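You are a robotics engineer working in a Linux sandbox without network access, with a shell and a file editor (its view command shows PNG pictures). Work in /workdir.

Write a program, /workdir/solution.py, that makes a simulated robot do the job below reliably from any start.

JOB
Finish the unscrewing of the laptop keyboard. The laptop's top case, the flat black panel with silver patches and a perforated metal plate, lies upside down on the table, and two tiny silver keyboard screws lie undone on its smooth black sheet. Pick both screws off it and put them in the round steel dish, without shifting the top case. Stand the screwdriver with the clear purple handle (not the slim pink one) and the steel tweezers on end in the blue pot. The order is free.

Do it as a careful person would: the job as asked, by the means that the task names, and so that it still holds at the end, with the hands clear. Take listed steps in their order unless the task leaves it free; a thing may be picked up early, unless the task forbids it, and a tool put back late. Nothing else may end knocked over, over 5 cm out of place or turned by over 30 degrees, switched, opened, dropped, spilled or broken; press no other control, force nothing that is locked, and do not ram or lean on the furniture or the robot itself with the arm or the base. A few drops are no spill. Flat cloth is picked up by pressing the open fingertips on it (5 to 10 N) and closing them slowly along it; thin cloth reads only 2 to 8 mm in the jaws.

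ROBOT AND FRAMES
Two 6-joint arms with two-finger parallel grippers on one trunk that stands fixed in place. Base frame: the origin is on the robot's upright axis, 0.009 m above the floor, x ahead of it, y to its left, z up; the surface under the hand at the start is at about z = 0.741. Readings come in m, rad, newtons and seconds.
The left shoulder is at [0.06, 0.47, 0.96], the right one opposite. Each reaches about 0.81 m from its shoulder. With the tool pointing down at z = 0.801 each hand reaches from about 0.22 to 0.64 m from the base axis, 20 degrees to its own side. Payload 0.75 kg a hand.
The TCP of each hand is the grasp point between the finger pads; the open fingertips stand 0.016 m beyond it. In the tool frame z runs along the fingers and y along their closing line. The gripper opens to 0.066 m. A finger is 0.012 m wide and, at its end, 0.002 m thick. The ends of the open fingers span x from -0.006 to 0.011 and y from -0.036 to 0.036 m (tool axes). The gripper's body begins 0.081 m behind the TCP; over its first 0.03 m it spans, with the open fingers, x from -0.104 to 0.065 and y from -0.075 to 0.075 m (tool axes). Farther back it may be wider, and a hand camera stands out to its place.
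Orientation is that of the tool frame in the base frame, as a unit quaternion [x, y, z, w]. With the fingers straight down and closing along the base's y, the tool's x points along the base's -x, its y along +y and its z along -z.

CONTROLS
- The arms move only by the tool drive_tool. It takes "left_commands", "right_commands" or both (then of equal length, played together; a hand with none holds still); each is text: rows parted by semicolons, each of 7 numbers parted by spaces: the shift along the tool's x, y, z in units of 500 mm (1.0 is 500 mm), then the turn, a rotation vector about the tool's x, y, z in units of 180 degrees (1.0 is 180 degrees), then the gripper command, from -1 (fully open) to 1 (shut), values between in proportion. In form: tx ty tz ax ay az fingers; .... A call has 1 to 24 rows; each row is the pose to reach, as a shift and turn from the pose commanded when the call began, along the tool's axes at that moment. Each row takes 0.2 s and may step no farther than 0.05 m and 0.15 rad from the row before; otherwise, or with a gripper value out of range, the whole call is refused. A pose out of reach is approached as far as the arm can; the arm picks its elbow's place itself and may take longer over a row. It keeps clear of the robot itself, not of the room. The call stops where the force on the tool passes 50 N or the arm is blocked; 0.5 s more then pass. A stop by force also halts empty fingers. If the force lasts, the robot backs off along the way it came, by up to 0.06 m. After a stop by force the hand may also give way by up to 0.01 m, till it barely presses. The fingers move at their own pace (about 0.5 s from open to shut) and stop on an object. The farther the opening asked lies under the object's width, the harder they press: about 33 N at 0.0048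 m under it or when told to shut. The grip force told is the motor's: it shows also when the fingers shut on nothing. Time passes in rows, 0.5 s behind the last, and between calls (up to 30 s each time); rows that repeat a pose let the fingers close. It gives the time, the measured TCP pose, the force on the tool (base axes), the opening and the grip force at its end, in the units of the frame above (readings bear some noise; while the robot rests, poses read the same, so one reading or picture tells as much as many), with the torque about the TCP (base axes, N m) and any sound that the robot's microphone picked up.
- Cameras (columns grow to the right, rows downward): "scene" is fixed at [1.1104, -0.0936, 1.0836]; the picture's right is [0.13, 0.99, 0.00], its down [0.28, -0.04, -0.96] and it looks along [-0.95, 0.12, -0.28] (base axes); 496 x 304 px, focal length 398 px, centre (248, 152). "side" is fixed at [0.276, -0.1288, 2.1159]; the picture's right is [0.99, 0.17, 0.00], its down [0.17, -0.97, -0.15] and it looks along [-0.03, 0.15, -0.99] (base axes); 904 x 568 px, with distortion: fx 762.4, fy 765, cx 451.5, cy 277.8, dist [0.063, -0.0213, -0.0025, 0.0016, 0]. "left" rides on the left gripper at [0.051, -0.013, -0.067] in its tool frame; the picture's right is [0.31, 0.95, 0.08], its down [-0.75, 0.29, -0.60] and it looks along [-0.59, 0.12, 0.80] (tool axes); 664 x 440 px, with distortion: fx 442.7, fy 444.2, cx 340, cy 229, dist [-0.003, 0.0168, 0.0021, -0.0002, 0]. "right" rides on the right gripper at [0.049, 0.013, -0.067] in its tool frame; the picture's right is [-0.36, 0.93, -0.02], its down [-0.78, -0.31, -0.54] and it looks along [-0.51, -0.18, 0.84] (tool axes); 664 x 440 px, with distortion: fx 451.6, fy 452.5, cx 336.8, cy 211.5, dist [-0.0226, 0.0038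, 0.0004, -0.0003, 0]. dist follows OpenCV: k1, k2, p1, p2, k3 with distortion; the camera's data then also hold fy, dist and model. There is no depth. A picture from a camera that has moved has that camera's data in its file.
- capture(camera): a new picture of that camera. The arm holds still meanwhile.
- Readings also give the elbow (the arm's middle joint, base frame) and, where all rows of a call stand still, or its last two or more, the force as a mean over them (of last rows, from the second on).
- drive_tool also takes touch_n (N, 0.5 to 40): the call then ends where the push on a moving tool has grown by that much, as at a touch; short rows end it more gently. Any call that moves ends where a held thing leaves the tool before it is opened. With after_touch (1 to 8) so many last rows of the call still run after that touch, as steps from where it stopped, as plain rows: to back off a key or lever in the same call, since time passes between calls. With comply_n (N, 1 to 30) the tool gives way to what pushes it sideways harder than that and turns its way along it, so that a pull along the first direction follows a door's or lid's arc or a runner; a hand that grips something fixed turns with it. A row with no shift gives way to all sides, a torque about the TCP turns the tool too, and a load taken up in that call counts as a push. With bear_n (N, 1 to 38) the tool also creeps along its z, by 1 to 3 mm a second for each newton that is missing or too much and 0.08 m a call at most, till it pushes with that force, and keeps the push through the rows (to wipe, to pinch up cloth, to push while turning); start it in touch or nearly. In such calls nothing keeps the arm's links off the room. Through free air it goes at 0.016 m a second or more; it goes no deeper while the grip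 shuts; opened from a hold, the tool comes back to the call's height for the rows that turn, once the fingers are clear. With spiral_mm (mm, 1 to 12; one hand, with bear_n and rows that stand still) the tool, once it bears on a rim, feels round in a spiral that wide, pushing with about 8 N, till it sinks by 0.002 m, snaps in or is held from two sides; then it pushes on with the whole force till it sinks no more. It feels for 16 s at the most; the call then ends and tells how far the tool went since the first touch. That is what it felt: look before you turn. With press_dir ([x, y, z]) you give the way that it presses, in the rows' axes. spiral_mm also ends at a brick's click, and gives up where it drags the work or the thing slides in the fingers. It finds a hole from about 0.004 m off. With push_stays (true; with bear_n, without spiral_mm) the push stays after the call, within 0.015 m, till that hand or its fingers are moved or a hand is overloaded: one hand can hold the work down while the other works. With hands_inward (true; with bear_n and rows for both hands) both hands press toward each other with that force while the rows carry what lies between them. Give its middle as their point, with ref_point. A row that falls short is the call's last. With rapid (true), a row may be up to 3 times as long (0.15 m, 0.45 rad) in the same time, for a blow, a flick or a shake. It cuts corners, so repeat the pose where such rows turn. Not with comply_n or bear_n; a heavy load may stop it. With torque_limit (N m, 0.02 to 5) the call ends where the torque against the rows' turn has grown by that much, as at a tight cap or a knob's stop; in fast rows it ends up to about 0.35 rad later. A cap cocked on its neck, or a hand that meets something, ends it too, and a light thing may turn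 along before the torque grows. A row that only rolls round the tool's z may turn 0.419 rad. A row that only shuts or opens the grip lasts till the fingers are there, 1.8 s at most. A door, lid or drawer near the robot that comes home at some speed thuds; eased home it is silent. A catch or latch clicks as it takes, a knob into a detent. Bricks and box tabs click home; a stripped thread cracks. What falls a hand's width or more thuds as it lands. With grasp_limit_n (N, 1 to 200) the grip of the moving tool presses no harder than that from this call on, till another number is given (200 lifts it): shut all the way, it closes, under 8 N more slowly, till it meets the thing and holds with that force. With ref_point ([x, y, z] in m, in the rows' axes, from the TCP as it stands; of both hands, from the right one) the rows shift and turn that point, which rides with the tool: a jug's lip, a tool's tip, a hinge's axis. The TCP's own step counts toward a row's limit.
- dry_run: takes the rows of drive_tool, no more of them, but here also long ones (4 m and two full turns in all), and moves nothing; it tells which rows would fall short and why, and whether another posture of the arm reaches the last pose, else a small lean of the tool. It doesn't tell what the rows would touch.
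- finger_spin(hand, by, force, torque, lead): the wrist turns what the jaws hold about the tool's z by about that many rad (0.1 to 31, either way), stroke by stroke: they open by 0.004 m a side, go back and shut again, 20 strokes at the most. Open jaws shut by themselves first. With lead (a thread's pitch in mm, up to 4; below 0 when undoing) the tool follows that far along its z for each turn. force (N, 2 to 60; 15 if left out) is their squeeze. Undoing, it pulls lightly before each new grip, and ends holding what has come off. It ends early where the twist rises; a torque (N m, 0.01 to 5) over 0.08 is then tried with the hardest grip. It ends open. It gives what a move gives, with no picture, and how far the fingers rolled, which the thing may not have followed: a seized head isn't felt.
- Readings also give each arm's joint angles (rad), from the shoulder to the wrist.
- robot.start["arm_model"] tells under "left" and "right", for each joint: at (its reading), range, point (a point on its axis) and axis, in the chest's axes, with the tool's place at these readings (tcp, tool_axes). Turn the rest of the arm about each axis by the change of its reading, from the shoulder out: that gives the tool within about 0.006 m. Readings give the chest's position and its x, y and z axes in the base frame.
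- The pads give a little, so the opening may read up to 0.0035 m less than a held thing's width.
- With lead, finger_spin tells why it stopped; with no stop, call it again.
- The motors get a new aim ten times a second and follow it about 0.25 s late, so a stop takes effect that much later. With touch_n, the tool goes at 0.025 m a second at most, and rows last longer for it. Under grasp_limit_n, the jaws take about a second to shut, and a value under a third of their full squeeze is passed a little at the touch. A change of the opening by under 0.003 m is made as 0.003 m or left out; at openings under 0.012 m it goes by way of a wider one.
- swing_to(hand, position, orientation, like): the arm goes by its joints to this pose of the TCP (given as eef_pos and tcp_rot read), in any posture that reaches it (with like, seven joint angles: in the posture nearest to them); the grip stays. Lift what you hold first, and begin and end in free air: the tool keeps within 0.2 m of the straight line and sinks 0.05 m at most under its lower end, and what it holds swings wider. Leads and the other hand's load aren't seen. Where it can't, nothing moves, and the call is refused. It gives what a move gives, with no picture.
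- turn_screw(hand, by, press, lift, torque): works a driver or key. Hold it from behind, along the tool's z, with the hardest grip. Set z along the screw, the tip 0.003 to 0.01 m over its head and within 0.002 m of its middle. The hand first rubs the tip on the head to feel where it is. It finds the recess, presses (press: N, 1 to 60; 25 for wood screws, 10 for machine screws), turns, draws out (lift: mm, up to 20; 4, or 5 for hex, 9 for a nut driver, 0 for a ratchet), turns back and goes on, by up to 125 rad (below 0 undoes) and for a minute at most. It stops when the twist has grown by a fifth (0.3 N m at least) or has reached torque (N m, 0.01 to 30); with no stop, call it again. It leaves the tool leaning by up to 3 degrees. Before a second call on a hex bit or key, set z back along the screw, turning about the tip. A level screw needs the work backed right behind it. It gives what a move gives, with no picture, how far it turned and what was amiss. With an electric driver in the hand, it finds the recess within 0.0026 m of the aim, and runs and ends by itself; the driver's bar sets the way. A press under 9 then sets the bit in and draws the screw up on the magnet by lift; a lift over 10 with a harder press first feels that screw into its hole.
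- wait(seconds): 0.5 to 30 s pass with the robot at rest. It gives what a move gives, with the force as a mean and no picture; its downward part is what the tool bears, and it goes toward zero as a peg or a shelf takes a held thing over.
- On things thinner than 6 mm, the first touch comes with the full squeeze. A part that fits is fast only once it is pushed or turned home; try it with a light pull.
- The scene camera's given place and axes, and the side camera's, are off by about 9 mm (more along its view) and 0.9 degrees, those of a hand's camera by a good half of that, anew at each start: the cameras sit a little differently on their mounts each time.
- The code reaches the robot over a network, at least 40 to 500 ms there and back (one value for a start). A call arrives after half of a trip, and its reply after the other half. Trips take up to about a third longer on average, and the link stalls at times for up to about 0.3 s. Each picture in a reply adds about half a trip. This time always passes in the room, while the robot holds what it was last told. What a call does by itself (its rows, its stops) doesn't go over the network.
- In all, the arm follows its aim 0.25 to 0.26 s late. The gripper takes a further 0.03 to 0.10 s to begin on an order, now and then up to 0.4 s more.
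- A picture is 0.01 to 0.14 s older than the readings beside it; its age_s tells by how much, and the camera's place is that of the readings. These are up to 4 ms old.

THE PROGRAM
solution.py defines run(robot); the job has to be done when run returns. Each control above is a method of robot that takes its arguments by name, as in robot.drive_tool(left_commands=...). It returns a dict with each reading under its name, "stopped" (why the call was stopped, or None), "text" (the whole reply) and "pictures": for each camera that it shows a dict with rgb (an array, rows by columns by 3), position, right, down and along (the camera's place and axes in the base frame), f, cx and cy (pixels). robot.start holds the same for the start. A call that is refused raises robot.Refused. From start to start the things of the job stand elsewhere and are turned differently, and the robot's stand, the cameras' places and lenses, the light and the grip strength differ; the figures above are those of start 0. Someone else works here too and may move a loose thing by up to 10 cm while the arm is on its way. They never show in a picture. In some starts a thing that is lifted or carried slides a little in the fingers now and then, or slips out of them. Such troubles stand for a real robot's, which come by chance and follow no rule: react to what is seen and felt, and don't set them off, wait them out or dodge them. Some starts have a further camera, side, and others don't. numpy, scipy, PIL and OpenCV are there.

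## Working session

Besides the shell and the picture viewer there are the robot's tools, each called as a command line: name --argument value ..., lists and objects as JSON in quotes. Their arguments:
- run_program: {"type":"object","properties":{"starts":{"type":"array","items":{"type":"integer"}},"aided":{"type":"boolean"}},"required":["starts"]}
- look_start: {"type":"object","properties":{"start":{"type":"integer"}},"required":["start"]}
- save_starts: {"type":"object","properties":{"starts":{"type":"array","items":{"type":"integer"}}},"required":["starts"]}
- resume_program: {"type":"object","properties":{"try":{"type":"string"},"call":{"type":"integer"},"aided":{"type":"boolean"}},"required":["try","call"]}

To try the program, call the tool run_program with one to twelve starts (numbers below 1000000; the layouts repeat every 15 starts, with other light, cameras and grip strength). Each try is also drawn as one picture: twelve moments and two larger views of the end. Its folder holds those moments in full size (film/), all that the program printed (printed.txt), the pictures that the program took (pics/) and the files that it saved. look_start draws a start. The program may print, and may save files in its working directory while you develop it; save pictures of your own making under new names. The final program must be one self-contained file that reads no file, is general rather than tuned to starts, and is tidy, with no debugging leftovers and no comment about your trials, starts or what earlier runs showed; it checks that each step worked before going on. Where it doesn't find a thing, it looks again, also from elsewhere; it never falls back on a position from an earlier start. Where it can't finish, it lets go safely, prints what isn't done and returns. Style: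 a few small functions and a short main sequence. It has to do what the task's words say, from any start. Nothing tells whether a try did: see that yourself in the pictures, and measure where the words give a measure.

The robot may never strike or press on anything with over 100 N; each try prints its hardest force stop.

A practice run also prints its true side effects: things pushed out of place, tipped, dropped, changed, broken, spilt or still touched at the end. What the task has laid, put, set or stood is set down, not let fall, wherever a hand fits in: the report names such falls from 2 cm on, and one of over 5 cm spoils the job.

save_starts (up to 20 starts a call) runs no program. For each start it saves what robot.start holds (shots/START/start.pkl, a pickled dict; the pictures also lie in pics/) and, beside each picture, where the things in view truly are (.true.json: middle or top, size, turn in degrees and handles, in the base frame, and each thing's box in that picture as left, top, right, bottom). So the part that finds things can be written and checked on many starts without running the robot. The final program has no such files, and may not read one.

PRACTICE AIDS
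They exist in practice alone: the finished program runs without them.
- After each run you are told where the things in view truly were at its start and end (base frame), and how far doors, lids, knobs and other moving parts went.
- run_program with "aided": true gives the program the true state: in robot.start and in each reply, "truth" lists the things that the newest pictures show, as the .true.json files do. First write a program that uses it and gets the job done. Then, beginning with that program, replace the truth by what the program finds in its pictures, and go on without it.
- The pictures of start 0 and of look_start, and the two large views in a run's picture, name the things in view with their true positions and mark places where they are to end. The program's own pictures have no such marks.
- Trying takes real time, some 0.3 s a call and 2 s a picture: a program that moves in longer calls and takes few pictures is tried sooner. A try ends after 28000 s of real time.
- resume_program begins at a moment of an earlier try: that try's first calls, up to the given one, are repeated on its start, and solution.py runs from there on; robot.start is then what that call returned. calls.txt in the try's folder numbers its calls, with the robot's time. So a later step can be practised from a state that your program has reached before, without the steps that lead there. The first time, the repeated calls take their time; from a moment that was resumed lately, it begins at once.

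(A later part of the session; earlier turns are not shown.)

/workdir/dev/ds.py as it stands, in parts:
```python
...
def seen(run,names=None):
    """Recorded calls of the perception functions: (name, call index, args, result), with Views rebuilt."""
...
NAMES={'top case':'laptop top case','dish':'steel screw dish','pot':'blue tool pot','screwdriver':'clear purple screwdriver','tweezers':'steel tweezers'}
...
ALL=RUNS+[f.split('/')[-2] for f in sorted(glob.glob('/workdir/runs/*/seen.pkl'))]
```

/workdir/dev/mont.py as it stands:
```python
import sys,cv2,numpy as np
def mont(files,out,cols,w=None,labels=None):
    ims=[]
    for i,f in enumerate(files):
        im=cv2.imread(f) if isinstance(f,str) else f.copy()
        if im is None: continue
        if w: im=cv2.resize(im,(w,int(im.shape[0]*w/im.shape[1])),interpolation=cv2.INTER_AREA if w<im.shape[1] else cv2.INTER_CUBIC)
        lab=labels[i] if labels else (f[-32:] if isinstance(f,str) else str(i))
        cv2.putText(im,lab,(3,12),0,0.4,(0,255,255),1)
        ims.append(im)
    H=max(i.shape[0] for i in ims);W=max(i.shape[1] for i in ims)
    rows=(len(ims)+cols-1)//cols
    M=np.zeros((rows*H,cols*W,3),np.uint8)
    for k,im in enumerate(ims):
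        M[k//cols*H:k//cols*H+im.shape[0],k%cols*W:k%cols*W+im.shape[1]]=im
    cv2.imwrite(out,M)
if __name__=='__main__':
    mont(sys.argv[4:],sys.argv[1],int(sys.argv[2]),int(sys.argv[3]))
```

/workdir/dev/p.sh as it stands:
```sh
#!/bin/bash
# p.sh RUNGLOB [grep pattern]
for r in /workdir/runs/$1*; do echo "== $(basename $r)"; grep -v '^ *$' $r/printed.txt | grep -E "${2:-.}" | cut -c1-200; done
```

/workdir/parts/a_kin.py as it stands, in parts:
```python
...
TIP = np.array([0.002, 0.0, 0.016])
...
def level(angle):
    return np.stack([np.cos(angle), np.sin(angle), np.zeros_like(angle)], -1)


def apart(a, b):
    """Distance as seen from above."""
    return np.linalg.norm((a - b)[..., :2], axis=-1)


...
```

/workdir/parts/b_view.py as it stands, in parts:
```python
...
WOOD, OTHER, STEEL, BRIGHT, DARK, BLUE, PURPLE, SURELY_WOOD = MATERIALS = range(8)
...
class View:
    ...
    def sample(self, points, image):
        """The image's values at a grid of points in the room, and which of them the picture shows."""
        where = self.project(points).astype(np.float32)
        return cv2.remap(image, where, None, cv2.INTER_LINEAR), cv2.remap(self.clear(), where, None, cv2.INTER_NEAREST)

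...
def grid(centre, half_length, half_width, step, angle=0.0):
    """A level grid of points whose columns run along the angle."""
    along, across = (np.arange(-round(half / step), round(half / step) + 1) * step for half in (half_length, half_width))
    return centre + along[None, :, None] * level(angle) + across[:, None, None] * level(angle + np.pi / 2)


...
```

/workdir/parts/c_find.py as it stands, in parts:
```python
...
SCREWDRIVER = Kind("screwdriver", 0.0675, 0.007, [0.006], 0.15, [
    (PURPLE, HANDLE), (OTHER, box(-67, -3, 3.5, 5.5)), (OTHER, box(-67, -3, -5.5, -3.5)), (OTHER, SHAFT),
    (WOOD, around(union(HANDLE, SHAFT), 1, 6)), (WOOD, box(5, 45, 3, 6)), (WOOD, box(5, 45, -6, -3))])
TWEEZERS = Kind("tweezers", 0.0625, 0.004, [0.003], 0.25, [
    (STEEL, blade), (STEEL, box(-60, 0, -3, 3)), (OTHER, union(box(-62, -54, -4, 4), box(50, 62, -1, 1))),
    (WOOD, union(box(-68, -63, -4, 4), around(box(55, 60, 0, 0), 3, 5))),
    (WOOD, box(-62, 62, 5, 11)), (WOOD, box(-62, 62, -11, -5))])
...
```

run_program --starts '[75,70,68,64,28,76,78,71]' --aided true

```text
start 75: the program ran to its end; ended at 515 s after 389 calls; force stops 0; side effects: none; picture: runs/016_start75/film.png
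truly, at the start (base frame, m): steel screw dish middle [0.303, 0.1, 0.752], turned -54.0 degrees; clear purple screwdriver middle [0.244, 0.242, 0.746], turned -50.0 degrees; blue tool pot middle [0.48, 0.105, 0.784], turned -110.0 degrees; steel tweezers middle [0.521, -0.175, 0.742], turned -3.0 degrees; touchpad ribbon end middle [0.4, -0.108, 0.756], turned to -0.0 degrees (shut 0.0, open 80.0); touchpad ribbon fold middle [0.389, -0.127, 0.751], turned to -0.0 degrees (shut 0.0, open 80.0); touchpad ribbon root middle [0.402, -0.152, 0.749], turned to -0.5 degrees (shut 0.0, open 80.0); keyboard ribbon end middle [0.43, -0.177, 0.762], turned to -0.0 degrees (shut 0.0, open 80.0); keyboard ribbon fold middle [0.415, -0.181, 0.757], turned to -1.6 degrees (shut 0.0, open 80.0); keyboard ribbon root middle [0.405, -0.184, 0.752], turned to -1.8 degrees (shut 0.0, open 80.0); laptop top case middle [0.343, -0.201, 0.745], turned -84.0 degrees; old laptop keyboard middle [0.336, -0.203, 0.744], turned -84.0 degrees; silver foil tape middle [0.371, -0.22, 0.747], turned to -0.0 degrees (shut 0.0, open 150.0); tweezer leaf middle [0.516, -0.175, 0.746], turned to -0.0 degrees (shut 0.0, open 3.0); right laptop speaker middle [0.579, 0.163, 0.748], turned -91.0 degrees; left laptop speaker middle [0.588, 0.283, 0.748], turned -91.0 degrees
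truly, at the end (base frame, m): keyboard screw middle [0.301, 0.113, 0.746], turned 174.0 degrees; steel screw dish middle [0.298, 0.101, 0.752], turned -55.0 degrees; keyboard screw middle [0.303, 0.093, 0.746], turned -120.0 degrees; clear purple screwdriver middle [0.476, 0.096, 0.799], turned 107.0 degrees; blue tool pot middle [0.48, 0.105, 0.784], turned -110.0 degrees; steel tweezers middle [0.484, 0.109, 0.794], turned -126.0 degrees
truly, parts that move: touchpad ribbon end turns from 0 (shut) to 80 (open) degrees: -0 at the start, -0.1 to -0 on the way, -0.1 at the end; touchpad ribbon fold turns from 0 (shut) to 80 (open) degrees: -0 at the start, -0.4 to -0 on the way, -0.4 at the end; touchpad ribbon root turns from 0 (shut) to 80 (open) degrees: -0.5 at the start, -1 to -0.5 on the way, -1 at the end; keyboard ribbon end turns from 0 (shut) to 80 (open) degrees: -0 at the start, -0.2 to -0 on the way, -0.2 at the end; keyboard ribbon fold turns from 0 (shut) to 80 (open) degrees: -1.6 at the start, -2.3 to -1.6 on the way, -2.3 at the end; keyboard ribbon root turns from 0 (shut) to 80 (open) degrees: -1.8 at the start, -2.5 to -1.8 on the way, -2.5 at the end; silver foil tape turns from 0 (shut) to 150 (open) degrees: -0 at the start, -0 to -0 on the way, -0 at the end; tweezer leaf turns from 0 (shut) to 3 (open) degrees: -0 at the start, -0 to 0.6 on the way, -0 at the end

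start 70: the program ran to its end; ended at 478 s after 359 calls; force stops 0; side effects: none; picture: runs/016_start70/film.png
truly, at the start (base frame, m): steel screw dish middle [0.368, 0.671, 0.771], turned 59.0 degrees; clear purple screwdriver middle [0.182, 0.838, 0.765], turned -50.0 degrees; blue tool pot middle [0.417, 0.827, 0.802], turned -92.0 degrees; steel tweezers middle [0.643, 0.766, 0.76], turned 124.0 degrees; old laptop keyboard middle [0.563, 0.549, 0.763], turned -34.0 degrees; laptop top case middle [0.566, 0.556, 0.764], turned -34.0 degrees; silver foil tape middle [0.599, 0.565, 0.766], turned to -0.0 degrees (shut 0.0, open 150.0); touchpad ribbon fold middle [0.539, 0.638, 0.77], turned to -0.0 degrees (shut 0.0, open 80.0); touchpad ribbon end middle [0.531, 0.659, 0.775], turned to -0.0 degrees (shut 0.0, open 80.0); touchpad ribbon root middle [0.566, 0.632, 0.768], turned to -0.5 degrees (shut 0.0, open 80.0); keyboard ribbon root middle [0.593, 0.614, 0.771], turned to -1.8 degrees (shut 0.0, open 80.0); keyboard ribbon fold middle [0.598, 0.624, 0.776], turned to -1.6 degrees (shut 0.0, open 80.0); keyboard ribbon end middle [0.604, 0.637, 0.781], turned to -0.0 degrees (shut 0.0, open 80.0)
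truly, at the end (base frame, m): steel screw dish middle [0.37, 0.669, 0.771], turned 59.0 degrees; clear purple screwdriver middle [0.417, 0.817, 0.817], turned 48.0 degrees; blue tool pot middle [0.418, 0.827, 0.802], turned -92.0 degrees; steel tweezers middle [0.42, 0.836, 0.812], turned 49.0 degrees; old laptop keyboard middle [0.565, 0.549, 0.763], turned -33.0 degrees
truly, parts that move: silver foil tape turns from 0 (shut) to 150 (open) degrees: -0 at the start, -0 to -0 on the way, -0 at the end; touchpad ribbon fold turns from 0 (shut) to 80 (open) degrees: -0 at the start, -0.5 to -0 on the way, -0.5 at the end; touchpad ribbon end turns from 0 (shut) to 80 (open) degrees: -0 at the start, -0.1 to -0 on the way, -0.1 at the end; touchpad ribbon root turns from 0 (shut) to 80 (open) degrees: -0.5 at the start, -1 to -0.5 on the way, -1 at the end; keyboard ribbon root turns from 0 (shut) to 80 (open) degrees: -1.8 at the start, -2.5 to -1.8 on the way, -2.5 at the end; keyboard ribbon fold turns from 0 (shut) to 80 (open) degrees: -1.6 at the start, -2.3 to -1.6 on the way, -2.3 at the end; keyboard ribbon end turns from 0 (shut) to 80 (open) degrees: -0 at the start, -0.2 to -0 on the way, -0.2 at the end; laptop screen lid turns from 0 (shut) to 130 (open) degrees: 94.2 at the start, 94.2 to 94.2 on the way, 94.2 at the end

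start 68: the program ran to its end; ended at 425 s after 313 calls; force stops 0; side effects: none; picture: runs/016_start68/film.png
truly, at the start (base frame, m): steel screw dish middle [0.265, 0.02, 0.752], turned -94.0 degrees; clear purple screwdriver middle [0.426, 0.147, 0.746], turned -50.0 degrees; blue tool pot middle [0.442, 0.026, 0.783], turned 88.0 degrees; steel tweezers middle [0.476, -0.157, 0.741], turned -81.0 degrees; right laptop speaker middle [0.585, 0.057, 0.747], turned -95.0 degrees; keyboard ribbon end middle [0.384, -0.253, 0.762], turned to -0.0 degrees (shut 0.0, open 80.0); touchpad ribbon end middle [0.375, -0.178, 0.756], turned to -0.0 degrees (shut 0.0, open 80.0); touchpad ribbon fold middle [0.359, -0.193, 0.751], turned to -0.0 degrees (shut 0.0, open 80.0); keyboard ribbon fold middle [0.369, -0.253, 0.757], turned to -1.6 degrees (shut 0.0, open 80.0); keyboard ribbon root middle [0.358, -0.253, 0.752], turned to -1.8 degrees (shut 0.0, open 80.0); touchpad ribbon root middle [0.364, -0.221, 0.749], turned to -0.5 degrees (shut 0.0, open 80.0); old laptop keyboard middle [0.287, -0.251, 0.744], turned -100.0 degrees; laptop top case middle [0.294, -0.251, 0.745], turned -100.0 degrees; silver foil tape middle [0.315, -0.277, 0.747], turned to -0.0 degrees (shut 0.0, open 150.0); left laptop speaker middle [0.603, 0.176, 0.747], turned -95.0 degrees; tweezer leaf middle [0.475, -0.152, 0.746], turned to -0.0 degrees (shut 0.0, open 3.0)
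truly, at the end (base frame, m): steel screw dish middle [0.264, 0.016, 0.752], turned -94.0 degrees; keyboard screw middle [0.262, 0.008, 0.746], turned 87.0 degrees; clear purple screwdriver middle [0.448, 0.018, 0.798], turned 144.0 degrees; blue tool pot middle [0.444, 0.025, 0.783], turned 88.0 degrees; steel tweezers middle [0.455, 0.023, 0.795], turned -130.0 degrees; keyboard ribbon end middle [0.383, -0.253, 0.762], turned to -0.2 degrees (shut 0.0, open 80.0); silver foil tape middle [0.315, -0.277, 0.747], turned to -0.0 degrees (shut 0.0, open 150.0); keyboard ribbon fold middle [0.368, -0.253, 0.757], turned to -2.1 degrees (shut 0.0, open 80.0); keyboard ribbon root middle [0.358, -0.253, 0.752], turned to -2.4 degrees (shut 0.0, open 80.0)
truly, parts that move: keyboard ribbon end turns from 0 (shut) to 80 (open) degrees: -0 at the start, -0.2 to -0 on the way, -0.2 at the end; touchpad ribbon end turns from 0 (shut) to 80 (open) degrees: -0 at the start, -0 to -0 on the way, -0 at the end; touchpad ribbon fold turns from 0 (shut) to 80 (open) degrees: -0 at the start, -0.3 to -0 on the way, -0.3 at the end; keyboard ribbon fold turns from 0 (shut) to 80 (open) degrees: -1.6 at the start, -2.1 to -1.6 on the way, -2.1 at the end; keyboard ribbon root turns from 0 (shut) to 80 (open) degrees: -1.8 at the start, -2.4 to -1.8 on the way, -2.4 at the end; touchpad ribbon root turns from 0 (shut) to 80 (open) degrees: -0.5 at the start, -0.8 to -0.5 on the way, -0.8 at the end; silver foil tape turns from 0 (shut) to 150 (open) degrees: -0 at the start, -0 to -0 on the way, -0 at the end; tweezer leaf turns from 0 (shut) to 3 (open) degrees: -0 at the start, -0 to 0.7 on the way, -0 at the end

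start 64: the program ran to its end; ended at 527 s after 361 calls; force stops 0; side effects: none; picture: runs/016_start64/film.png
truly, at the start (base frame, m): steel screw dish middle [0.266, 0.066, 0.766], turned 175.0 degrees; clear purple screwdriver middle [0.374, 0.363, 0.76], turned 61.0 degrees; blue tool pot middle [0.48, 0.212, 0.797], turned -105.0 degrees; steel tweezers middle [0.523, -0.124, 0.755], turned 26.0 degrees; keyboard ribbon end middle [0.412, -0.151, 0.776], turned to -0.0 degrees (shut 0.0, open 80.0); keyboard ribbon fold middle [0.397, -0.154, 0.771], turned to -1.6 degrees (shut 0.0, open 80.0); touchpad ribbon fold middle [0.376, -0.097, 0.765], turned to -0.0 degrees (shut 0.0, open 80.0); touchpad ribbon end middle [0.389, -0.079, 0.77], turned to -0.0 degrees (shut 0.0, open 80.0); keyboard ribbon root middle [0.387, -0.156, 0.766], turned to -1.8 degrees (shut 0.0, open 80.0); touchpad ribbon root middle [0.387, -0.123, 0.763], turned to -0.5 degrees (shut 0.0, open 80.0); laptop top case middle [0.324, -0.166, 0.759], turned -89.0 degrees; silver foil tape middle [0.349, -0.188, 0.761], turned to -0.0 degrees (shut 0.0, open 150.0); old laptop keyboard middle [0.316, -0.167, 0.758], turned -89.0 degrees; tweezer leaf middle [0.518, -0.126, 0.76], turned to -0.0 degrees (shut 0.0, open 3.0); yellow-capped precision screwdriver middle [0.662, -0.053, 0.76], turned -7.0 degrees; screwdriver bit middle [0.687, -0.078, 0.757], turned 23.0 degrees
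truly, at the end (base frame, m): steel screw dish middle [0.267, 0.064, 0.766], turned 176.0 degrees; clear purple screwdriver middle [0.477, 0.226, 0.812], turned -35.0 degrees; blue tool pot middle [0.48, 0.218, 0.797], turned -105.0 degrees; steel tweezers middle [0.472, 0.217, 0.808], turned 61.0 degrees; tweezer leaf middle [0.474, 0.211, 0.812], turned to -0.0 degrees (shut 0.0, open 3.0)
truly, parts that move: keyboard ribbon end turns from 0 (shut) to 80 (open) degrees: -0 at the start, -0.2 to -0 on the way, -0.2 at the end; keyboard ribbon fold turns from 0 (shut) to 80 (open) degrees: -1.6 at the start, -2.2 to -1.6 on the way, -2.2 at the end; touchpad ribbon fold turns from 0 (shut) to 80 (open) degrees: -0 at the start, -0.4 to -0 on the way, -0.4 at the end; touchpad ribbon end turns from 0 (shut) to 80 (open) degrees: -0 at the start, -0.1 to -0 on the way, -0.1 at the end; keyboard ribbon root turns from 0 (shut) to 80 (open) degrees: -1.8 at the start, -2.4 to -1.8 on the way, -2.4 at the end; touchpad ribbon root turns from 0 (shut) to 80 (open) degrees: -0.5 at the start, -0.9 to -0.5 on the way, -0.9 at the end; silver foil tape turns from 0 (shut) to 150 (open) degrees: -0 at the start, -0 to -0 on the way, -0 at the end; tweezer leaf turns from 0 (shut) to 3 (open) degrees: -0 at the start, -0 to -0 on the way, -0 at the end

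start 28: the program ran to its end; ended at 727 s after 560 calls; force stops 0; side effects: none; picture: runs/016_start28/film.png
truly, at the start (base frame, m): steel screw dish middle [0.445, 0.067, 0.762], turned -79.0 degrees; clear purple screwdriver middle [0.461, 0.203, 0.756], turned 129.0 degrees; blue tool pot middle [0.62, 0.166, 0.793], turned 119.0 degrees; steel tweezers middle [0.599, -0.158, 0.751], turned 100.0 degrees; old laptop keyboard middle [0.406, -0.196, 0.754], turned -97.0 degrees; laptop top case middle [0.413, -0.195, 0.755], turned -97.0 degrees; touchpad ribbon fold middle [0.475, -0.134, 0.761], turned to -0.0 degrees (shut 0.0, open 80.0); touchpad ribbon end middle [0.49, -0.117, 0.766], turned to -0.0 degrees (shut 0.0, open 80.0); silver foil tape middle [0.436, -0.22, 0.757], turned to -0.0 degrees (shut 0.0, open 150.0); touchpad ribbon root middle [0.482, -0.161, 0.759], turned to -0.5 degrees (shut 0.0, open 80.0); keyboard ribbon root middle [0.477, -0.193, 0.762], turned to -1.8 degrees (shut 0.0, open 80.0); keyboard ribbon fold middle [0.488, -0.193, 0.767], turned to -1.6 degrees (shut 0.0, open 80.0); keyboard ribbon end middle [0.503, -0.192, 0.772], turned to -0.0 degrees (shut 0.0, open 80.0); right laptop speaker middle [0.712, 0.113, 0.758], turned -90.0 degrees; left laptop speaker middle [0.719, 0.233, 0.758], turned -90.0 degrees
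truly, at the end (base frame, m): steel screw dish middle [0.44, 0.073, 0.762], turned -80.0 degrees; clear purple screwdriver middle [0.626, 0.159, 0.808], turned 147.0 degrees; blue tool pot middle [0.621, 0.166, 0.793], turned 119.0 degrees; steel tweezers middle [0.695, -0.179, 0.751], turned 106.0 degrees
truly, parts that move: touchpad ribbon fold turns from 0 (shut) to 80 (open) degrees: -0 at the start, -0.4 to -0 on the way, -0.4 at the end; touchpad ribbon end turns from 0 (shut) to 80 (open) degrees: -0 at the start, -0.1 to -0 on the way, -0.1 at the end; silver foil tape turns from 0 (shut) to 150 (open) degrees: -0 at the start, -0 to -0 on the way, -0 at the end; touchpad ribbon root turns from 0 (shut) to 80 (open) degrees: -0.5 at the start, -1 to -0.5 on the way, -1 at the end; keyboard ribbon root turns from 0 (shut) to 80 (open) degrees: -1.8 at the start, -2.4 to -1.8 on the way, -2.4 at the end; keyboard ribbon fold turns from 0 (shut) to 80 (open) degrees: -1.6 at the start, -2.3 to -1.6 on the way, -2.3 at the end; keyboard ribbon end turns from 0 (shut) to 80 (open) degrees: -0 at the start, -0.2 to -0 on the way, -0.2 at the end; tweezer leaf turns from 0 (shut) to 3 (open) degrees: -0 at the start, -0 to 1.2 on the way, -0 at the end

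start 76: the program ran to its end; ended at 440 s after 343 calls; force stops 0; side effects: none; picture: runs/016_start76/film.png
truly, at the start (base frame, m): steel screw dish middle [0.272, 0.087, 0.759], turned 16.0 degrees; clear purple screwdriver middle [0.416, 0.321, 0.752], turned -19.0 degrees; blue tool pot middle [0.465, 0.079, 0.79], turned 78.0 degrees; steel tweezers middle [0.617, -0.159, 0.748], turned 14.0 degrees; old laptop keyboard middle [0.342, -0.19, 0.75], turned -90.0 degrees; laptop top case middle [0.349, -0.189, 0.751], turned -90.0 degrees; touchpad ribbon fold middle [0.403, -0.121, 0.758], turned to -0.0 degrees (shut 0.0, open 80.0); silver foil tape middle [0.374, -0.211, 0.753], turned to -0.0 degrees (shut 0.0, open 150.0); keyboard ribbon fold middle [0.423, -0.178, 0.763], turned to -1.6 degrees (shut 0.0, open 80.0); keyboard ribbon root middle [0.412, -0.18, 0.759], turned to -1.8 degrees (shut 0.0, open 80.0); keyboard ribbon end middle [0.438, -0.175, 0.769], turned to -0.0 degrees (shut 0.0, open 80.0); touchpad ribbon end middle [0.416, -0.103, 0.762], turned to -0.0 degrees (shut 0.0, open 80.0); touchpad ribbon root middle [0.413, -0.147, 0.755], turned to -0.5 degrees (shut 0.0, open 80.0); tweezer leaf middle [0.612, -0.16, 0.752], turned to -0.0 degrees (shut 0.0, open 3.0)
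truly, at the end (base frame, m): steel screw dish middle [0.271, 0.082, 0.759], turned 16.0 degrees; clear purple screwdriver middle [0.473, 0.076, 0.804], turned 151.0 degrees; blue tool pot middle [0.465, 0.079, 0.79], turned 78.0 degrees; steel tweezers middle [0.477, 0.104, 0.811], turned -110.0 degrees
truly, parts that move: touchpad ribbon fold turns from 0 (shut) to 80 (open) degrees: -0 at the start, -0.4 to -0 on the way, -0.4 at the end; silver foil tape turns from 0 (shut) to 150 (open) degrees: -0 at the start, -0 to -0 on the way, -0 at the end; keyboard ribbon fold turns from 0 (shut) to 80 (open) degrees: -1.6 at the start, -2.2 to -1.6 on the way, -2.2 at the end; keyboard ribbon root turns from 0 (shut) to 80 (open) degrees: -1.8 at the start, -2.4 to -1.8 on the way, -2.4 at the end; keyboard ribbon end turns from 0 (shut) to 80 (open) degrees: -0 at the start, -0.2 to -0 on the way, -0.2 at the end; touchpad ribbon end turns from 0 (shut) to 80 (open) degrees: -0 at the start, -0.1 to -0 on the way, -0.1 at the end; touchpad ribbon root turns from 0 (shut) to 80 (open) degrees: -0.5 at the start, -0.9 to -0.5 on the way, -0.9 at the end; tweezer leaf turns from 0 (shut) to 3 (open) degrees: -0 at the start, -0 to 0.1 on the way, -0 at the end

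start 78: the program ran to its end; ended at 481 s after 300 calls; force stops 0; side effects: none; picture: runs/016_start78/film.png
truly, at the start (base frame, m): steel screw dish middle [0.26, -0.882, 0.771], turned -68.0 degrees; clear purple screwdriver middle [0.393, -0.708, 0.765], turned 106.0 degrees; blue tool pot middle [0.426, -0.911, 0.802], turned 160.0 degrees; steel tweezers middle [0.196, -1.054, 0.76], turned -41.0 degrees; keyboard ribbon end middle [0.031, -0.896, 0.781], turned to -0.0 degrees (shut 0.0, open 80.0); touchpad ribbon end middle [0.101, -0.867, 0.775], turned to -0.0 degrees (shut 0.0, open 80.0); keyboard ribbon fold middle [0.027, -0.882, 0.776], turned to -1.6 degrees (shut 0.0, open 80.0); touchpad ribbon fold middle [0.082, -0.856, 0.77], turned to -0.0 degrees (shut 0.0, open 80.0); keyboard ribbon root middle [0.025, -0.871, 0.771], turned to -1.8 degrees (shut 0.0, open 80.0); touchpad ribbon root middle [0.057, -0.868, 0.768], turned to -0.5 degrees (shut 0.0, open 80.0); laptop top case middle [0.009, -0.809, 0.764], turned -174.0 degrees; silver foil tape middle [-0.011, -0.837, 0.766], turned to -0.0 degrees (shut 0.0, open 150.0); old laptop keyboard middle [0.007, -0.803, 0.763], turned -174.0 degrees; tweezer leaf middle [0.192, -1.051, 0.765], turned to -0.0 degrees (shut 0.0, open 3.0)
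truly, at the end (base frame, m): steel screw dish middle [0.253, -0.884, 0.771], turned -68.0 degrees; clear purple screwdriver middle [0.434, -0.916, 0.817], turned 121.0 degrees; blue tool pot middle [0.427, -0.911, 0.802], turned 160.0 degrees; steel tweezers middle [0.424, -0.92, 0.813], turned 123.0 degrees
truly, parts that move: keyboard ribbon end turns from 0 (shut) to 80 (open) degrees: -0 at the start, -0.3 to -0 on the way, -0.3 at the end; touchpad ribbon end turns from 0 (shut) to 80 (open) degrees: -0 at the start, -0.1 to -0 on the way, -0.1 at the end; keyboard ribbon fold turns from 0 (shut) to 80 (open) degrees: -1.6 at the start, -2.5 to -1.6 on the way, -2.5 at the end; touchpad ribbon fold turns from 0 (shut) to 80 (open) degrees: -0 at the start, -0.6 to -0 on the way, -0.6 at the end; keyboard ribbon root turns from 0 (shut) to 80 (open) degrees: -1.8 at the start, -2.6 to -1.8 on the way, -2.6 at the end; touchpad ribbon root turns from 0 (shut) to 80 (open) degrees: -0.5 at the start, -1.1 to -0.5 on the way, -1.1 at the end; silver foil tape turns from 0 (shut) to 150 (open) degrees: -0 at the start, -0 to -0 on the way, -0 at the end; tweezer leaf turns from 0 (shut) to 3 (open) degrees: -0 at the start, -0 to 1 on the way, -0 at the end

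start 71: the program ran to its end; ended at 812 s after 538 calls; force stops 0; side effects: none; picture: runs/016_start71/film.png
truly, at the start (base frame, m): steel screw dish middle [0.539, -0.503, 0.77], turned 44.0 degrees; keyboard screw middle [0.391, -0.637, 0.766], turned 16.0 degrees; clear purple screwdriver middle [0.723, -0.276, 0.764], turned 49.0 degrees; blue tool pot middle [0.801, -0.525, 0.802], turned -101.0 degrees; steel tweezers middle [0.657, -0.718, 0.76], turned 6.0 degrees; old laptop keyboard middle [0.423, -0.702, 0.762], turned -130.0 degrees; laptop top case middle [0.429, -0.706, 0.763], turned -130.0 degrees; touchpad ribbon fold middle [0.514, -0.687, 0.77], turned to -0.0 degrees (shut 0.0, open 80.0); touchpad ribbon end middle [0.535, -0.681, 0.774], turned to -0.0 degrees (shut 0.0, open 80.0); silver foil tape middle [0.434, -0.739, 0.765], turned to -0.0 degrees (shut 0.0, open 150.0); touchpad ribbon root middle [0.504, -0.714, 0.767], turned to -0.5 degrees (shut 0.0, open 80.0); keyboard ribbon root middle [0.483, -0.739, 0.77], turned to -1.8 degrees (shut 0.0, open 80.0); keyboard ribbon fold middle [0.493, -0.744, 0.775], turned to -1.6 degrees (shut 0.0, open 80.0); keyboard ribbon end middle [0.506, -0.752, 0.781], turned to -0.0 degrees (shut 0.0, open 80.0)
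truly, at the end (base frame, m): steel screw dish middle [0.539, -0.504, 0.77], turned 44.0 degrees; clear purple screwdriver middle [0.793, -0.527, 0.816], turned -1.0 degrees; blue tool pot middle [0.801, -0.525, 0.802], turned -101.0 degrees; steel tweezers middle [0.657, -0.718, 0.76], turned 6.0 degrees; old laptop keyboard middle [0.423, -0.701, 0.762], turned -130.0 degrees
truly, parts that move: touchpad ribbon fold turns from 0 (shut) to 80 (open) degrees: -0 at the start, -0.5 to -0 on the way, -0.5 at the end; touchpad ribbon end turns from 0 (shut) to 80 (open) degrees: -0 at the start, -0.1 to -0 on the way, -0.1 at the end; silver foil tape turns from 0 (shut) to 150 (open) degrees: -0 at the start, -0 to -0 on the way, -0 at the end; touchpad ribbon root turns from 0 (shut) to 80 (open) degrees: -0.5 at the start, -1.1 to -0.5 on the way, -1.1 at the end; keyboard ribbon root turns from 0 (shut) to 80 (open) degrees: -1.8 at the start, -2.6 to -1.8 on the way, -2.6 at the end; keyboard ribbon fold turns from 0 (shut) to 80 (open) degrees: -1.6 at the start, -2.5 to -1.6 on the way, -2.5 at the end; keyboard ribbon end turns from 0 (shut) to 80 (open) degrees: -0 at the start, -0.3 to -0 on the way, -0.3 at the end; tweezer leaf turns from 0 (shut) to 3 (open) degrees: -0 at the start, -0 to -0 on the way, -0 at the end
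```

```bash
cd /workdir && dev/p.sh 016_start28 'twee|plan|survey|again|width|: ' | cut -c1-140 | head -50; dev/p.sh 016_start71 'twee|plan|survey|again|width|: | at ' | cut -c1-140 | head -50; dev/p.sh 016 '^[a-zA-Z].*: ' | grep -v REFUSED | sort | uniq -c | sort -rn | head -20
```

```text
== 016_start28
98/100 survey 30 ('top', 0.65) ('dis', 0.84) ('pot', 0.18) ('scr', 0.48) ('twe', 0.3)
160/132 width 3.7
228/191 width 3.7
255/214 plan 20.3 right 0.1 [15.  0.] 0.97
261/217 locate tweezers [ 594.6 -161.4  749.5] 99.5 0.72 <599 -158 751 y100.0 t0 z[0.751, 0.752]>
261/217 plan 20.3 right 0.1 [15.  0.] 0.97
272/223 again 0.28 [-1.56 -0.25  0.  ] 180.0 <691 -180 751 y101.0 t0 z[0.751, 0.752]>
tweezers into the pot: the tweezers has been moved
274/224 plan 20.3 right 0.1 [15.  0.] 0.97
281/228 locate tweezers [ 515.6 -104.9  749.8] 306.0 0.07 <691 -180 751 y101.0 t0 z[0.751, 0.752]>
285/231 locate tweezers [ 689.6 -203.9  750. ] 279.0 0.3 <691 -180 751 y101.0 t0 z[0.751, 0.752]>
285/231 plan 23.1 right 0.1 [  5.  -23.9] -1.0
297/238 again 1.14 [-4.6  -0.28  0.  ] 0.0 <691 -180 751 y101.0 t0 z[0.751, 0.752]>
308/249 width 0.0
tweezers into the pot: the fingers are empty
312/251 plan 23.1 right 0.1 [  5.  -23.9] 1.0
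318/256 locate tweezers [ 687.1 -185.9  750. ] 100.5 0.64 <691 -180 751 y101.0 t0 z[0.751, 0.752]>
318/256 plan 25.2 right 0.1 [ 10.  -23.6] 0.98
331/263 again 1.07 [ 1.47 -0.27  0.  ] 0.0 <691 -180 751 y101.0 t0 z[0.751, 0.752]>
343/275 width 0.0
tweezers into the pot: the fingers are empty
348/277 plan 25.2 right 0.1 [ 15.  -23.1] -0.97
354/282 locate tweezers [ 687.6 -184.9  750. ] 103.5 0.78 <693 -180 751 y104.0 t0 z[0.751, 0.752]>
354/282 plan 25.3 right 0.1 [ 15.  -23.1] -0.97
369/292 again 0.61 [-1.58 -0.14  0.  ] 0.0 <693 -180 751 y104.0 t0 z[0.751, 0.752]>
380/304 width 0.0
tweezers into the pot: the fingers are empty
385/306 plan 25.9 right 0.1 [  5.  -23.9] 1.0
391/311 locate tweezers [ 690.6 -185.4  750. ] 105.0 0.67 <695 -179 751 y106.0 t0 z[0.751, 0.752]>
tweezers into the pot: the tweezers is out of reach
391/311 plan 0.79 left 0.11 [-5.  0.] 1.0
406/320 plan 0.79 left 0.11 [-5.  0.] 1.0
418/327 again 1.09 [-2.64  0.05  0.  ] 0.5 <461 203 756 y129.0 t2 z[0.747, 0.765]>
432/341 width 9.9
560/456 survey 30 ('top', 0.64) ('dis', 0.83) ('pot', 0.17) ('scr', 0.04) ('twe', 0.24)
tweezers into the pot: the tweezers is out of reach
tweezers into the pot: the tweezers is out of reach
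tweezers into the pot: the tweezers is out of reach
tweezers into the pot: the tweezers is out of reach
tweezers into the pot: the tweezers is out of reach
688/554 survey 30 ('top', 0.64) ('dis', 0.85) ('pot', 0.17) ('scr', 0.04) ('twe', 0.23)
688/554 plan 23.4 right 0.1 [  5.  -23.9] 1.0
720/557 locate tweezers [ 690.9 -184.8  748.8] 105.0 0.73 <695 -179 751 y106.0 t0 z[0.751, 0.752]>
tweezers into the pot: the tweezers is out of reach
tweezers into the pot: the tweezers is out of reach
tweezers into the pot: the tweezers is out of reach
tweezers into the pot: the tweezers is out of reach
tweezers into the pot: the tweezers is out of reach
Not done: tweezers into the pot
== 016_start71
52/50 survey 15 ('top', 0.63) ('dis', 0.85) ('pot', 0.19) ('scr', 0.57) ('twe', 0.49)
106/84 at [ 1.45  0.86 -0.62]
108/85 width 3.5
176/143 at [ 1.07  0.47 -0.89]
178/144 width 3.8
206/168 plan 0.81 right 0.11 [20.  0.] 0.94
215/174 locate tweezers [ 658.  -707.6  760. ] 6.5 0.65 <657 -718 760 y6.0 t0 z[0.759, 0.76]>
215/174 plan 0.8 right 0.11 [20.  0.] 0.94
226/182 again 0.56 [16.18  0.67  0.  ] -0.5 <657 -718 760 y6.0 t0 z[0.759, 0.76]>
tweezers into the pot: the tweezers has been moved
229/183 plan 0.8 right 0.11 [20.  0.] 0.94
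238/190 locate tweezers [ 658.  -707.1  759.7] 6.5 0.65 <657 -718 760 y6.0 t0 z[0.759, 0.76]>
238/190 plan 0.8 right 0.11 [20.  0.] 0.94
248/196 again 0.58 [-13.03   0.48   0.  ] 179.5 <657 -718 760 y6.0 t0 z[0.759, 0.76]>
tweezers into the pot: the tweezers has been moved
251/197 plan 0.8 right 0.11 [20.  0.] 0.94
259/204 locate tweezers [ 658.5 -707.1  759.5] 6.5 0.63 <657 -718 760 y6.0 t0 z[0.759, 0.76]>
259/204 plan 0.8 right 0.11 [20.  0.] 0.94
270/210 again 0.6 [-14.02   0.59   0.  ] 179.0 <657 -718 760 y6.0 t0 z[0.759, 0.76]>
tweezers into the pot: the tweezers has been moved
273/211 plan 0.8 right 0.11 [20.  0.] 0.94
281/218 locate tweezers [ 658.5 -707.1  759.2] 6.5 0.65 <657 -718 760 y6.0 t0 z[0.759, 0.76]>
281/218 plan 0.8 right 0.11 [20.  0.] 0.94
291/224 again 0.57 [-13.53   0.53   0.  ] 179.5 <657 -718 760 y6.0 t0 z[0.759, 0.76]>
tweezers into the pot: the tweezers has been moved
294/225 plan 0.8 right 0.11 [20.  0.] 0.94
303/232 locate tweezers [ 658.5 -707.1  759.2] 6.5 0.64 <657 -718 760 y6.0 t0 z[0.759, 0.76]>
303/232 plan 0.8 right 0.11 [20.  0.] 0.94
313/238 again 0.6 [-13.53   0.53   0.  ] 179.5 <657 -718 760 y6.0 t0 z[0.759, 0.76]>
tweezers into the pot: the tweezers has been moved
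316/239 plan 0.95 right 0.11 [25.  0.] 0.91
325/246 plan 0.95 right 0.11 [25.  0.] 0.91
335/252 again 0.69 [-1.09  0.46  0.  ] 0.0 <723 -276 764 y49.0 t2 z[0.755, 0.773]>
345/263 at [-0.01 -1.55 -0.05]
347/264 width 9.5
438/333 survey 15 ('top', 0.62) ('dis', 0.85) ('pot', 0.19) ('scr', 0.05) ('twe', 0.44)
438/333 plan 1.82 right 0.1 [20.  0.] 0.94
464/339 locate tweezers [ 658.  -706.5  759.2] 6.5 0.63 <657 -718 760 y6.0 t0 z[0.759, 0.76]>
464/339 plan 1.88 right 0.1 [20.  0.] 0.94
476/345 again 0.55 [-13.03   0.48   0.  ] 179.5 <657 -718 760 y6.0 t0 z[0.759, 0.76]>
tweezers into the pot: the tweezers has been moved
479/346 plan 1.88 right 0.1 [20.  0.] 0.94
491/353 locate tweezers [ 658.  -707.   759.1] 6.5 0.66 <657 -718 760 y6.0 t0 z[0.759, 0.76]>
491/353 plan 1.88 right 0.1 [20.  0.] 0.94
503/359 again 0.54 [-12.97   0.97   0.  ] 179.0 <657 -718 760 y6.0 t0 z[0.759, 0.76]>
tweezers into the pot: the tweezers has been moved
506/360 plan 1.88 right 0.1 [20.  0.] 0.94
517/367 locate tweezers [ 658.5 -706.5  759. ] 6.5 0.65 <657 -718 760 y6.0 t0 z[0.759, 0.76]>
517/367 plan 1.87 right 0.1 [20.  0.] 0.94
     17 tweezers into the pot: the tweezers has been moved
     11 tweezers into the pot: the tweezers is out of reach
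      3 tweezers into the pot: the fingers are empty
      2 Not done: tweezers into the pot
      1 tweezers into the pot: stopped in row 7 (left hand): the held thing left the tool; the commanded pose is now the measured one
      1 tweezers into the pot: stopped in row 3 (left hand): the held thing left the tool; the commanded pose is now the measured one
      1 STOPPED 253 stopped in row 3 (left hand): the held thing left the tool; the commanded pose is now the measured one
      1 STOPPED 224 stopped in row 7 (left hand): the held thing left the tool; the commanded pose is now the measured one
      1 == 016_start78
      1 == 016_start76
      1 == 016_start75
      1 == 016_start71
      1 == 016_start70
      1 == 016_start68
      1 == 016_start64
      1 == 016_start28
```

```bash
cd /workdir && dev/p.sh 016_start70 | sed -n '/plan/,/down/p' | cut -c1-150 | head -40; cd dev; cat > t18.py <<'E'
from ds import *
ims=[]
for spec in sys.argv[1:]:
    run,c=spec.split(':');L,S=seen(run,['find'])
    for n,i,a,r in S:
        if i==int(c):
            for v in a[1]:
                ims.append(cv2.resize(v.rgb[...,::-1],(498,330)))
            o=[v.sample(grid(a[2]+Z*a[0].heights[0],.1,.0325,.0004,r[1]),v.rgb)[0][::-1,:,::-1] for v in a[1]]
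            ims.append(np.vstack(o))
mont(ims,'/workdir/v/m.png',3)
E
python3 t18.py 016_start71:182 016_start28:292
```

```text
245/196 plan 3.71 left 0.1 [ 5.   15.94] 1.0
250/199 locate pot [418.7 831.7 759.7] 0.0 0.7 <417 827 802 y-92.0 t0 z[0.76, 0.845]>
253/202 locate tweezers [644.7 773.2 759.6] 124.0 0.62 <643 766 760 y124.0 t0 z[0.76, 0.761]>
253/202 plan 3.63 left 0.1 [ 5.   15.94] 1.0
268/209 line_up 1 [-0.01 -0.1  -0.02]
268/210 again 1.05 [-0.41  0.28  0.  ] 0.0 <643 766 760 y124.0 t0 z[0.76, 0.761]>
279/222 touch [-4.4 -1.3 -3.6 -3.1  0.  -0.2 -5.8  0.1 -3.5  0.  -0.2  0. ] 14.4
279/222 at [-1.8   0.46  0.63]
282/223 width 5.9
STOPPED 224 stopped in row 7 (left hand): the held thing left the tool; the commanded pose is now the measured one
tweezers into the pot: stopped in row 7 (left hand): the held thing left the tool; the commanded pose is now the measured one
288/226 plan 4.15 left 0.1 [15.   15.44] -0.97
296/231 locate pot [418.2 832.7 759.3] 0.0 0.83 <417 827 802 y-92.0 t0 z[0.76, 0.845]>
299/234 locate tweezers [648.2 779.2 759.2] 123.5 0.43 <647 772 760 y123.0 t0 z[0.76, 0.761]>
299/234 plan 4.28 left 0.1 [15.   19.29] 0.97
310/239 line_up 0 [0.02 0.41 0.08]
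310/240 again 0.71 [-0.7   1.66  0.  ] 2.5 <612 820 760 y123.0 t0 z[0.76, 0.761]>
321/252 touch [-1.3 -4.8 -2.  -4.3 -0.8 -1.9 -2.8 -2.6 -1.2  0.  -0.2  0.1] 12.98
321/252 at [-0.48 -1.24  0.19]
STOPPED 253 stopped in row 3 (left hand): the held thing left the tool; the commanded pose is now the measured one
tweezers into the pot: stopped in row 3 (left hand): the held thing left the tool; the commanded pose is now the measured one
328/255 plan 4.41 left 0.1 [15.   19.29] -0.97
335/261 locate pot [418.2 832.7 758.9] 0.0 0.78 <417 827 802 y-92.0 t0 z[0.76, 0.845]>
339/264 locate tweezers [621.7 833.2 758.8] 125.0 0.69 <620 826 760 y125.0 t0 z[0.76, 0.761]>
339/264 plan 4.07 left 0.1 [ 5.   19.92] 1.0
350/270 line_up 1 [-0.08 -0.42 -0.12]
350/271 again 1.13 [0. 0. 0.] 0.0 <620 826 760 y125.0 t0 z[0.76, 0.761]>
362/283 touch [-2.  -1.2 -3.3 -0.1 -4.8 -0.4 -4.3 -0.5 -3.   0.3 -0.1 -0.4] 18.2
362/283 at [-1.27  0.39  0.66]
364/284 width 5.6
375/291 disturbed pot 0 211 280 <417 827 802 y-92.0 t0 z[0.76, 0.845]>
377/293 disturbed pot 0 211 280 <417 827 802 y-92.0 t0 z[0.76, 0.845]>
380/295 disturbed pot 0 211 280 <417 827 802 y-92.0 t0 z[0.76, 0.845]>
380/295 down [-0.96 -0.07 -0.27] [1.89 1.33 2.47] 5.6 <425 841 825 y69.0 t78 z[0.764, 0.886]> <182 838 765 y-50.0 t2 z[0.756, 0.774]>
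395/304 plan 0.8 left 0.11 [25.  0.] 0.91
402/307 locate pot [416.2 832.2 758.1] 0.0 0.35 <417 827 802 y-92.0 t0 z[0.76, 0.845]>
407/311 locate screwdriver [182.3 842.  758. ] 310.5 0.51 <182 838 765 y-50.0 t2 z[0.756, 0.774]>
407/311 plan 0.8 left 0.11 [25.  0.] 0.91
422/319 line_up 3 [ 0.47 -0.75  0.21]
422/320 again 0.84 [-1.49 -0.12  0.  ] 0.5 <182 838 765 y-50.0 t2 z[0.756, 0.774]>
```

View /workdir/v/m.png

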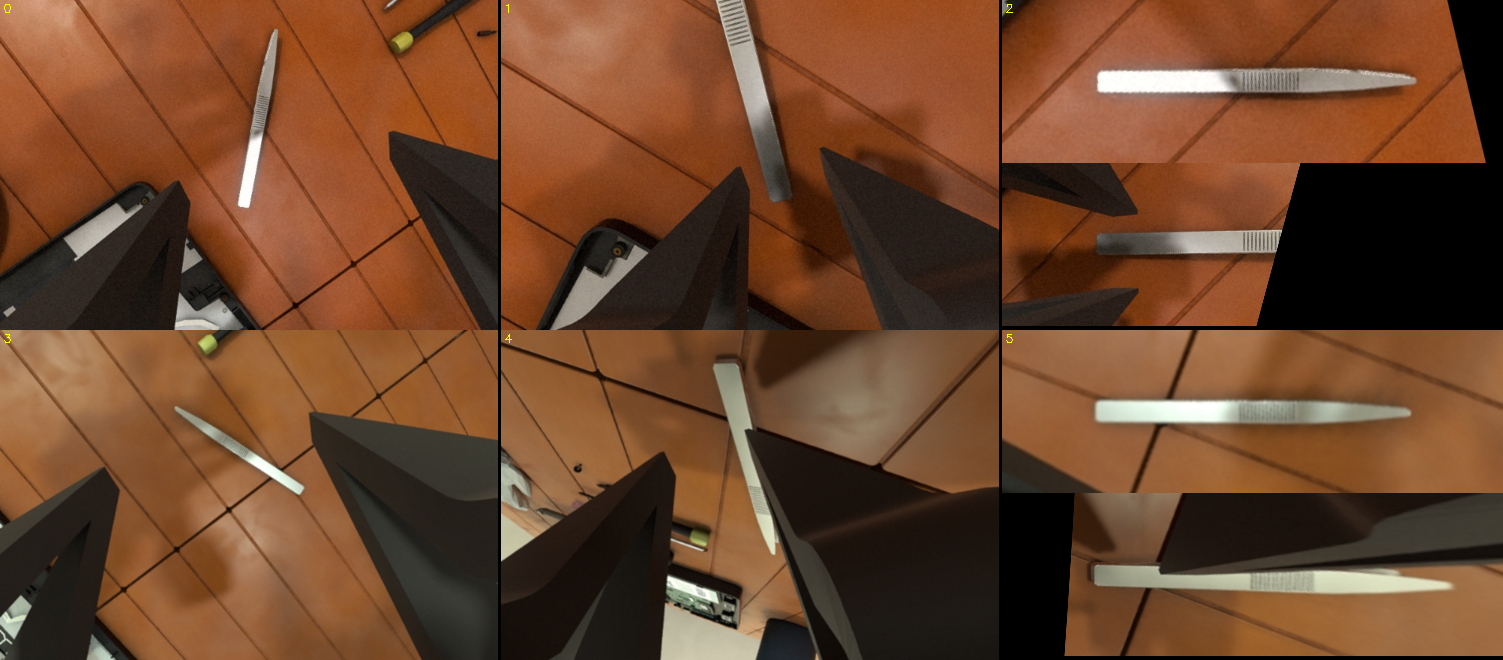

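```bash
cd /workdir/dev && cat > t19.py <<'E'
from ds import *
def change(views,points):
    (a,sa),(b,sb)=(v.sample(points,v.materials) for v in views)
    both=(sa&sb)
    d=abs(np.float32(a[...,OTHER]*both).max(0)-(b[...,OTHER]*both).max(0))/255
    return (d>.5).sum(),d.sum(),both.max(0).sum()
for run in ALL:
    if run<'013':continue
    L,S=seen(run,['find']);o=[];last=None
    for n,i,a,r in S:
        if a[0] in(TWEEZERS,SCREWDRIVER) and len(a[1])==1: last=r
        if a[0] in(TWEEZERS,SCREWDRIVER) and len(a[1])==2 and len(o)<5:
            k=a[0];v=a[1][1];tip=v.position+v.axes@v.mount_axes.T@(TIP-v.mount);h=np.sign((tip-last[0])@level(last[1]))*.045
            t=[[t for t in w.truth if t['name']==NAMES[k.name]] for w in a[1]];mv=not t[1] or apart(np.array(t[0][0]['centre']),np.array(t[1][0]['centre']))>.01
            o.append(k.name[0]+('+' if h>0 else '')+('M' if mv else '')+' %d %.0f/%d'%change(a[1],grid(last[0]+h*level(last[1])+Z*k.heights[0],.045,.002,.001,last[1])))
    print(run[2:3],run[9:],' | '.join(o))
E
python3 t19.py
```

```text
3 60 t 6 5/76 | s 10 12/86
3 61 t 21 20/90 | s 4 4/86 | s 4 5/88 | s 4 4/89 | s 5 5/88
3 62 t 0 0/85 | s 7 7/77
3 63 t 0 0/64 | s 4 4/62
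3 64 t 1 2/91 | s 3 3/88
3 65 t 1 1/91 | s 4 5/79 | s 6 6/78
3 66 t 2 11/75 | s 1 1/91
3 67 t 2 2/91 | s 2 2/77
4 68 t 4 6/67 | s 1 1/91
4 69 t 0 0/60 | s 4 4/80
4 70 t 0 0/39 | t 2 2/44 | t 0 0/40 | t+ 3 3/91 | s 1 1/87
4 71 t 0 0/91 | s 1 1/91
4 72 tM 38 38/65 | t 1 1/65 | s 4 4/87
4 73 t 0 0/73 | t 2 3/57 | s 6 6/61
4 74 t 1 1/73 | s 5 5/78
4 75 t 3 3/85 | s 10 12/91 | s 10 12/91 | s 11 12/91 | s 9 9/91
4 77 t 0 0/84 | s 5 5/90
4 78 t 1 1/86 | s 4 4/84
4 79 tM 54 54/79 | t 1 1/82 | s 0 1/90
6 28 tM 63 63/90 | t+ 2 3/32 | t 2 2/90 | t 1 1/72 | s 5 6/79
6 64 tM 63 64/91 | t+ 2 3/91 | s 2 2/91
6 68 t 5 7/65 | s 5 5/91
6 70 t+ 2 2/90 | t+M 26 26/91 | t+ 1 1/89 | s 0 1/87
6 71 t 0 2/91 | t 0 1/91 | t 0 1/91 | t 0 2/91 | t 0 1/91
6 75 t 4 4/79 | s 9 11/89
6 76 t 15 13/74 | s 4 4/91
6 78 t 1 1/85 | s 4 4/85
```

```bash
cd /workdir/dev && a=$(grep -m1 again ../runs/013_start61/printed.txt | sed -E 's#^[0-9]+/([0-9]+).*#\1#'); b=$(grep -m1 again ../runs/016_start76/printed.txt | sed -E 's#^[0-9]+/([0-9]+).*#\1#'); c=$(grep again ../runs/016_start75/printed.txt | tail -1| sed -E 's#^[0-9]+/([0-9]+).*#\1#'); cat > t20.py <<'E'
from ds import *
ims=[]
for spec in sys.argv[1:]:
    run,c=spec.split(':');L,S=seen(run,['find'])
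    for n,i,a,r in S:
        if i==int(c):
            P=grid(a[2]+Z*a[0].heights[0],.1,.025,.0004,r[1])
            ims.append(np.vstack([v.sample(P,v.rgb)[0][::-1,:,::-1] for v in a[1]]+[v.sample(P,v.materials)[0][::-1,:,[OTHER]*3]*v.sample(P,v.rgb)[1][::-1,:,None] for v in a[1]]))
mont(ims,'/workdir/v/m.png',3)
E
python3 t20.py 013_start61:$a 016_start76:$b 016_start75:$c
```

```text
(no output)
```

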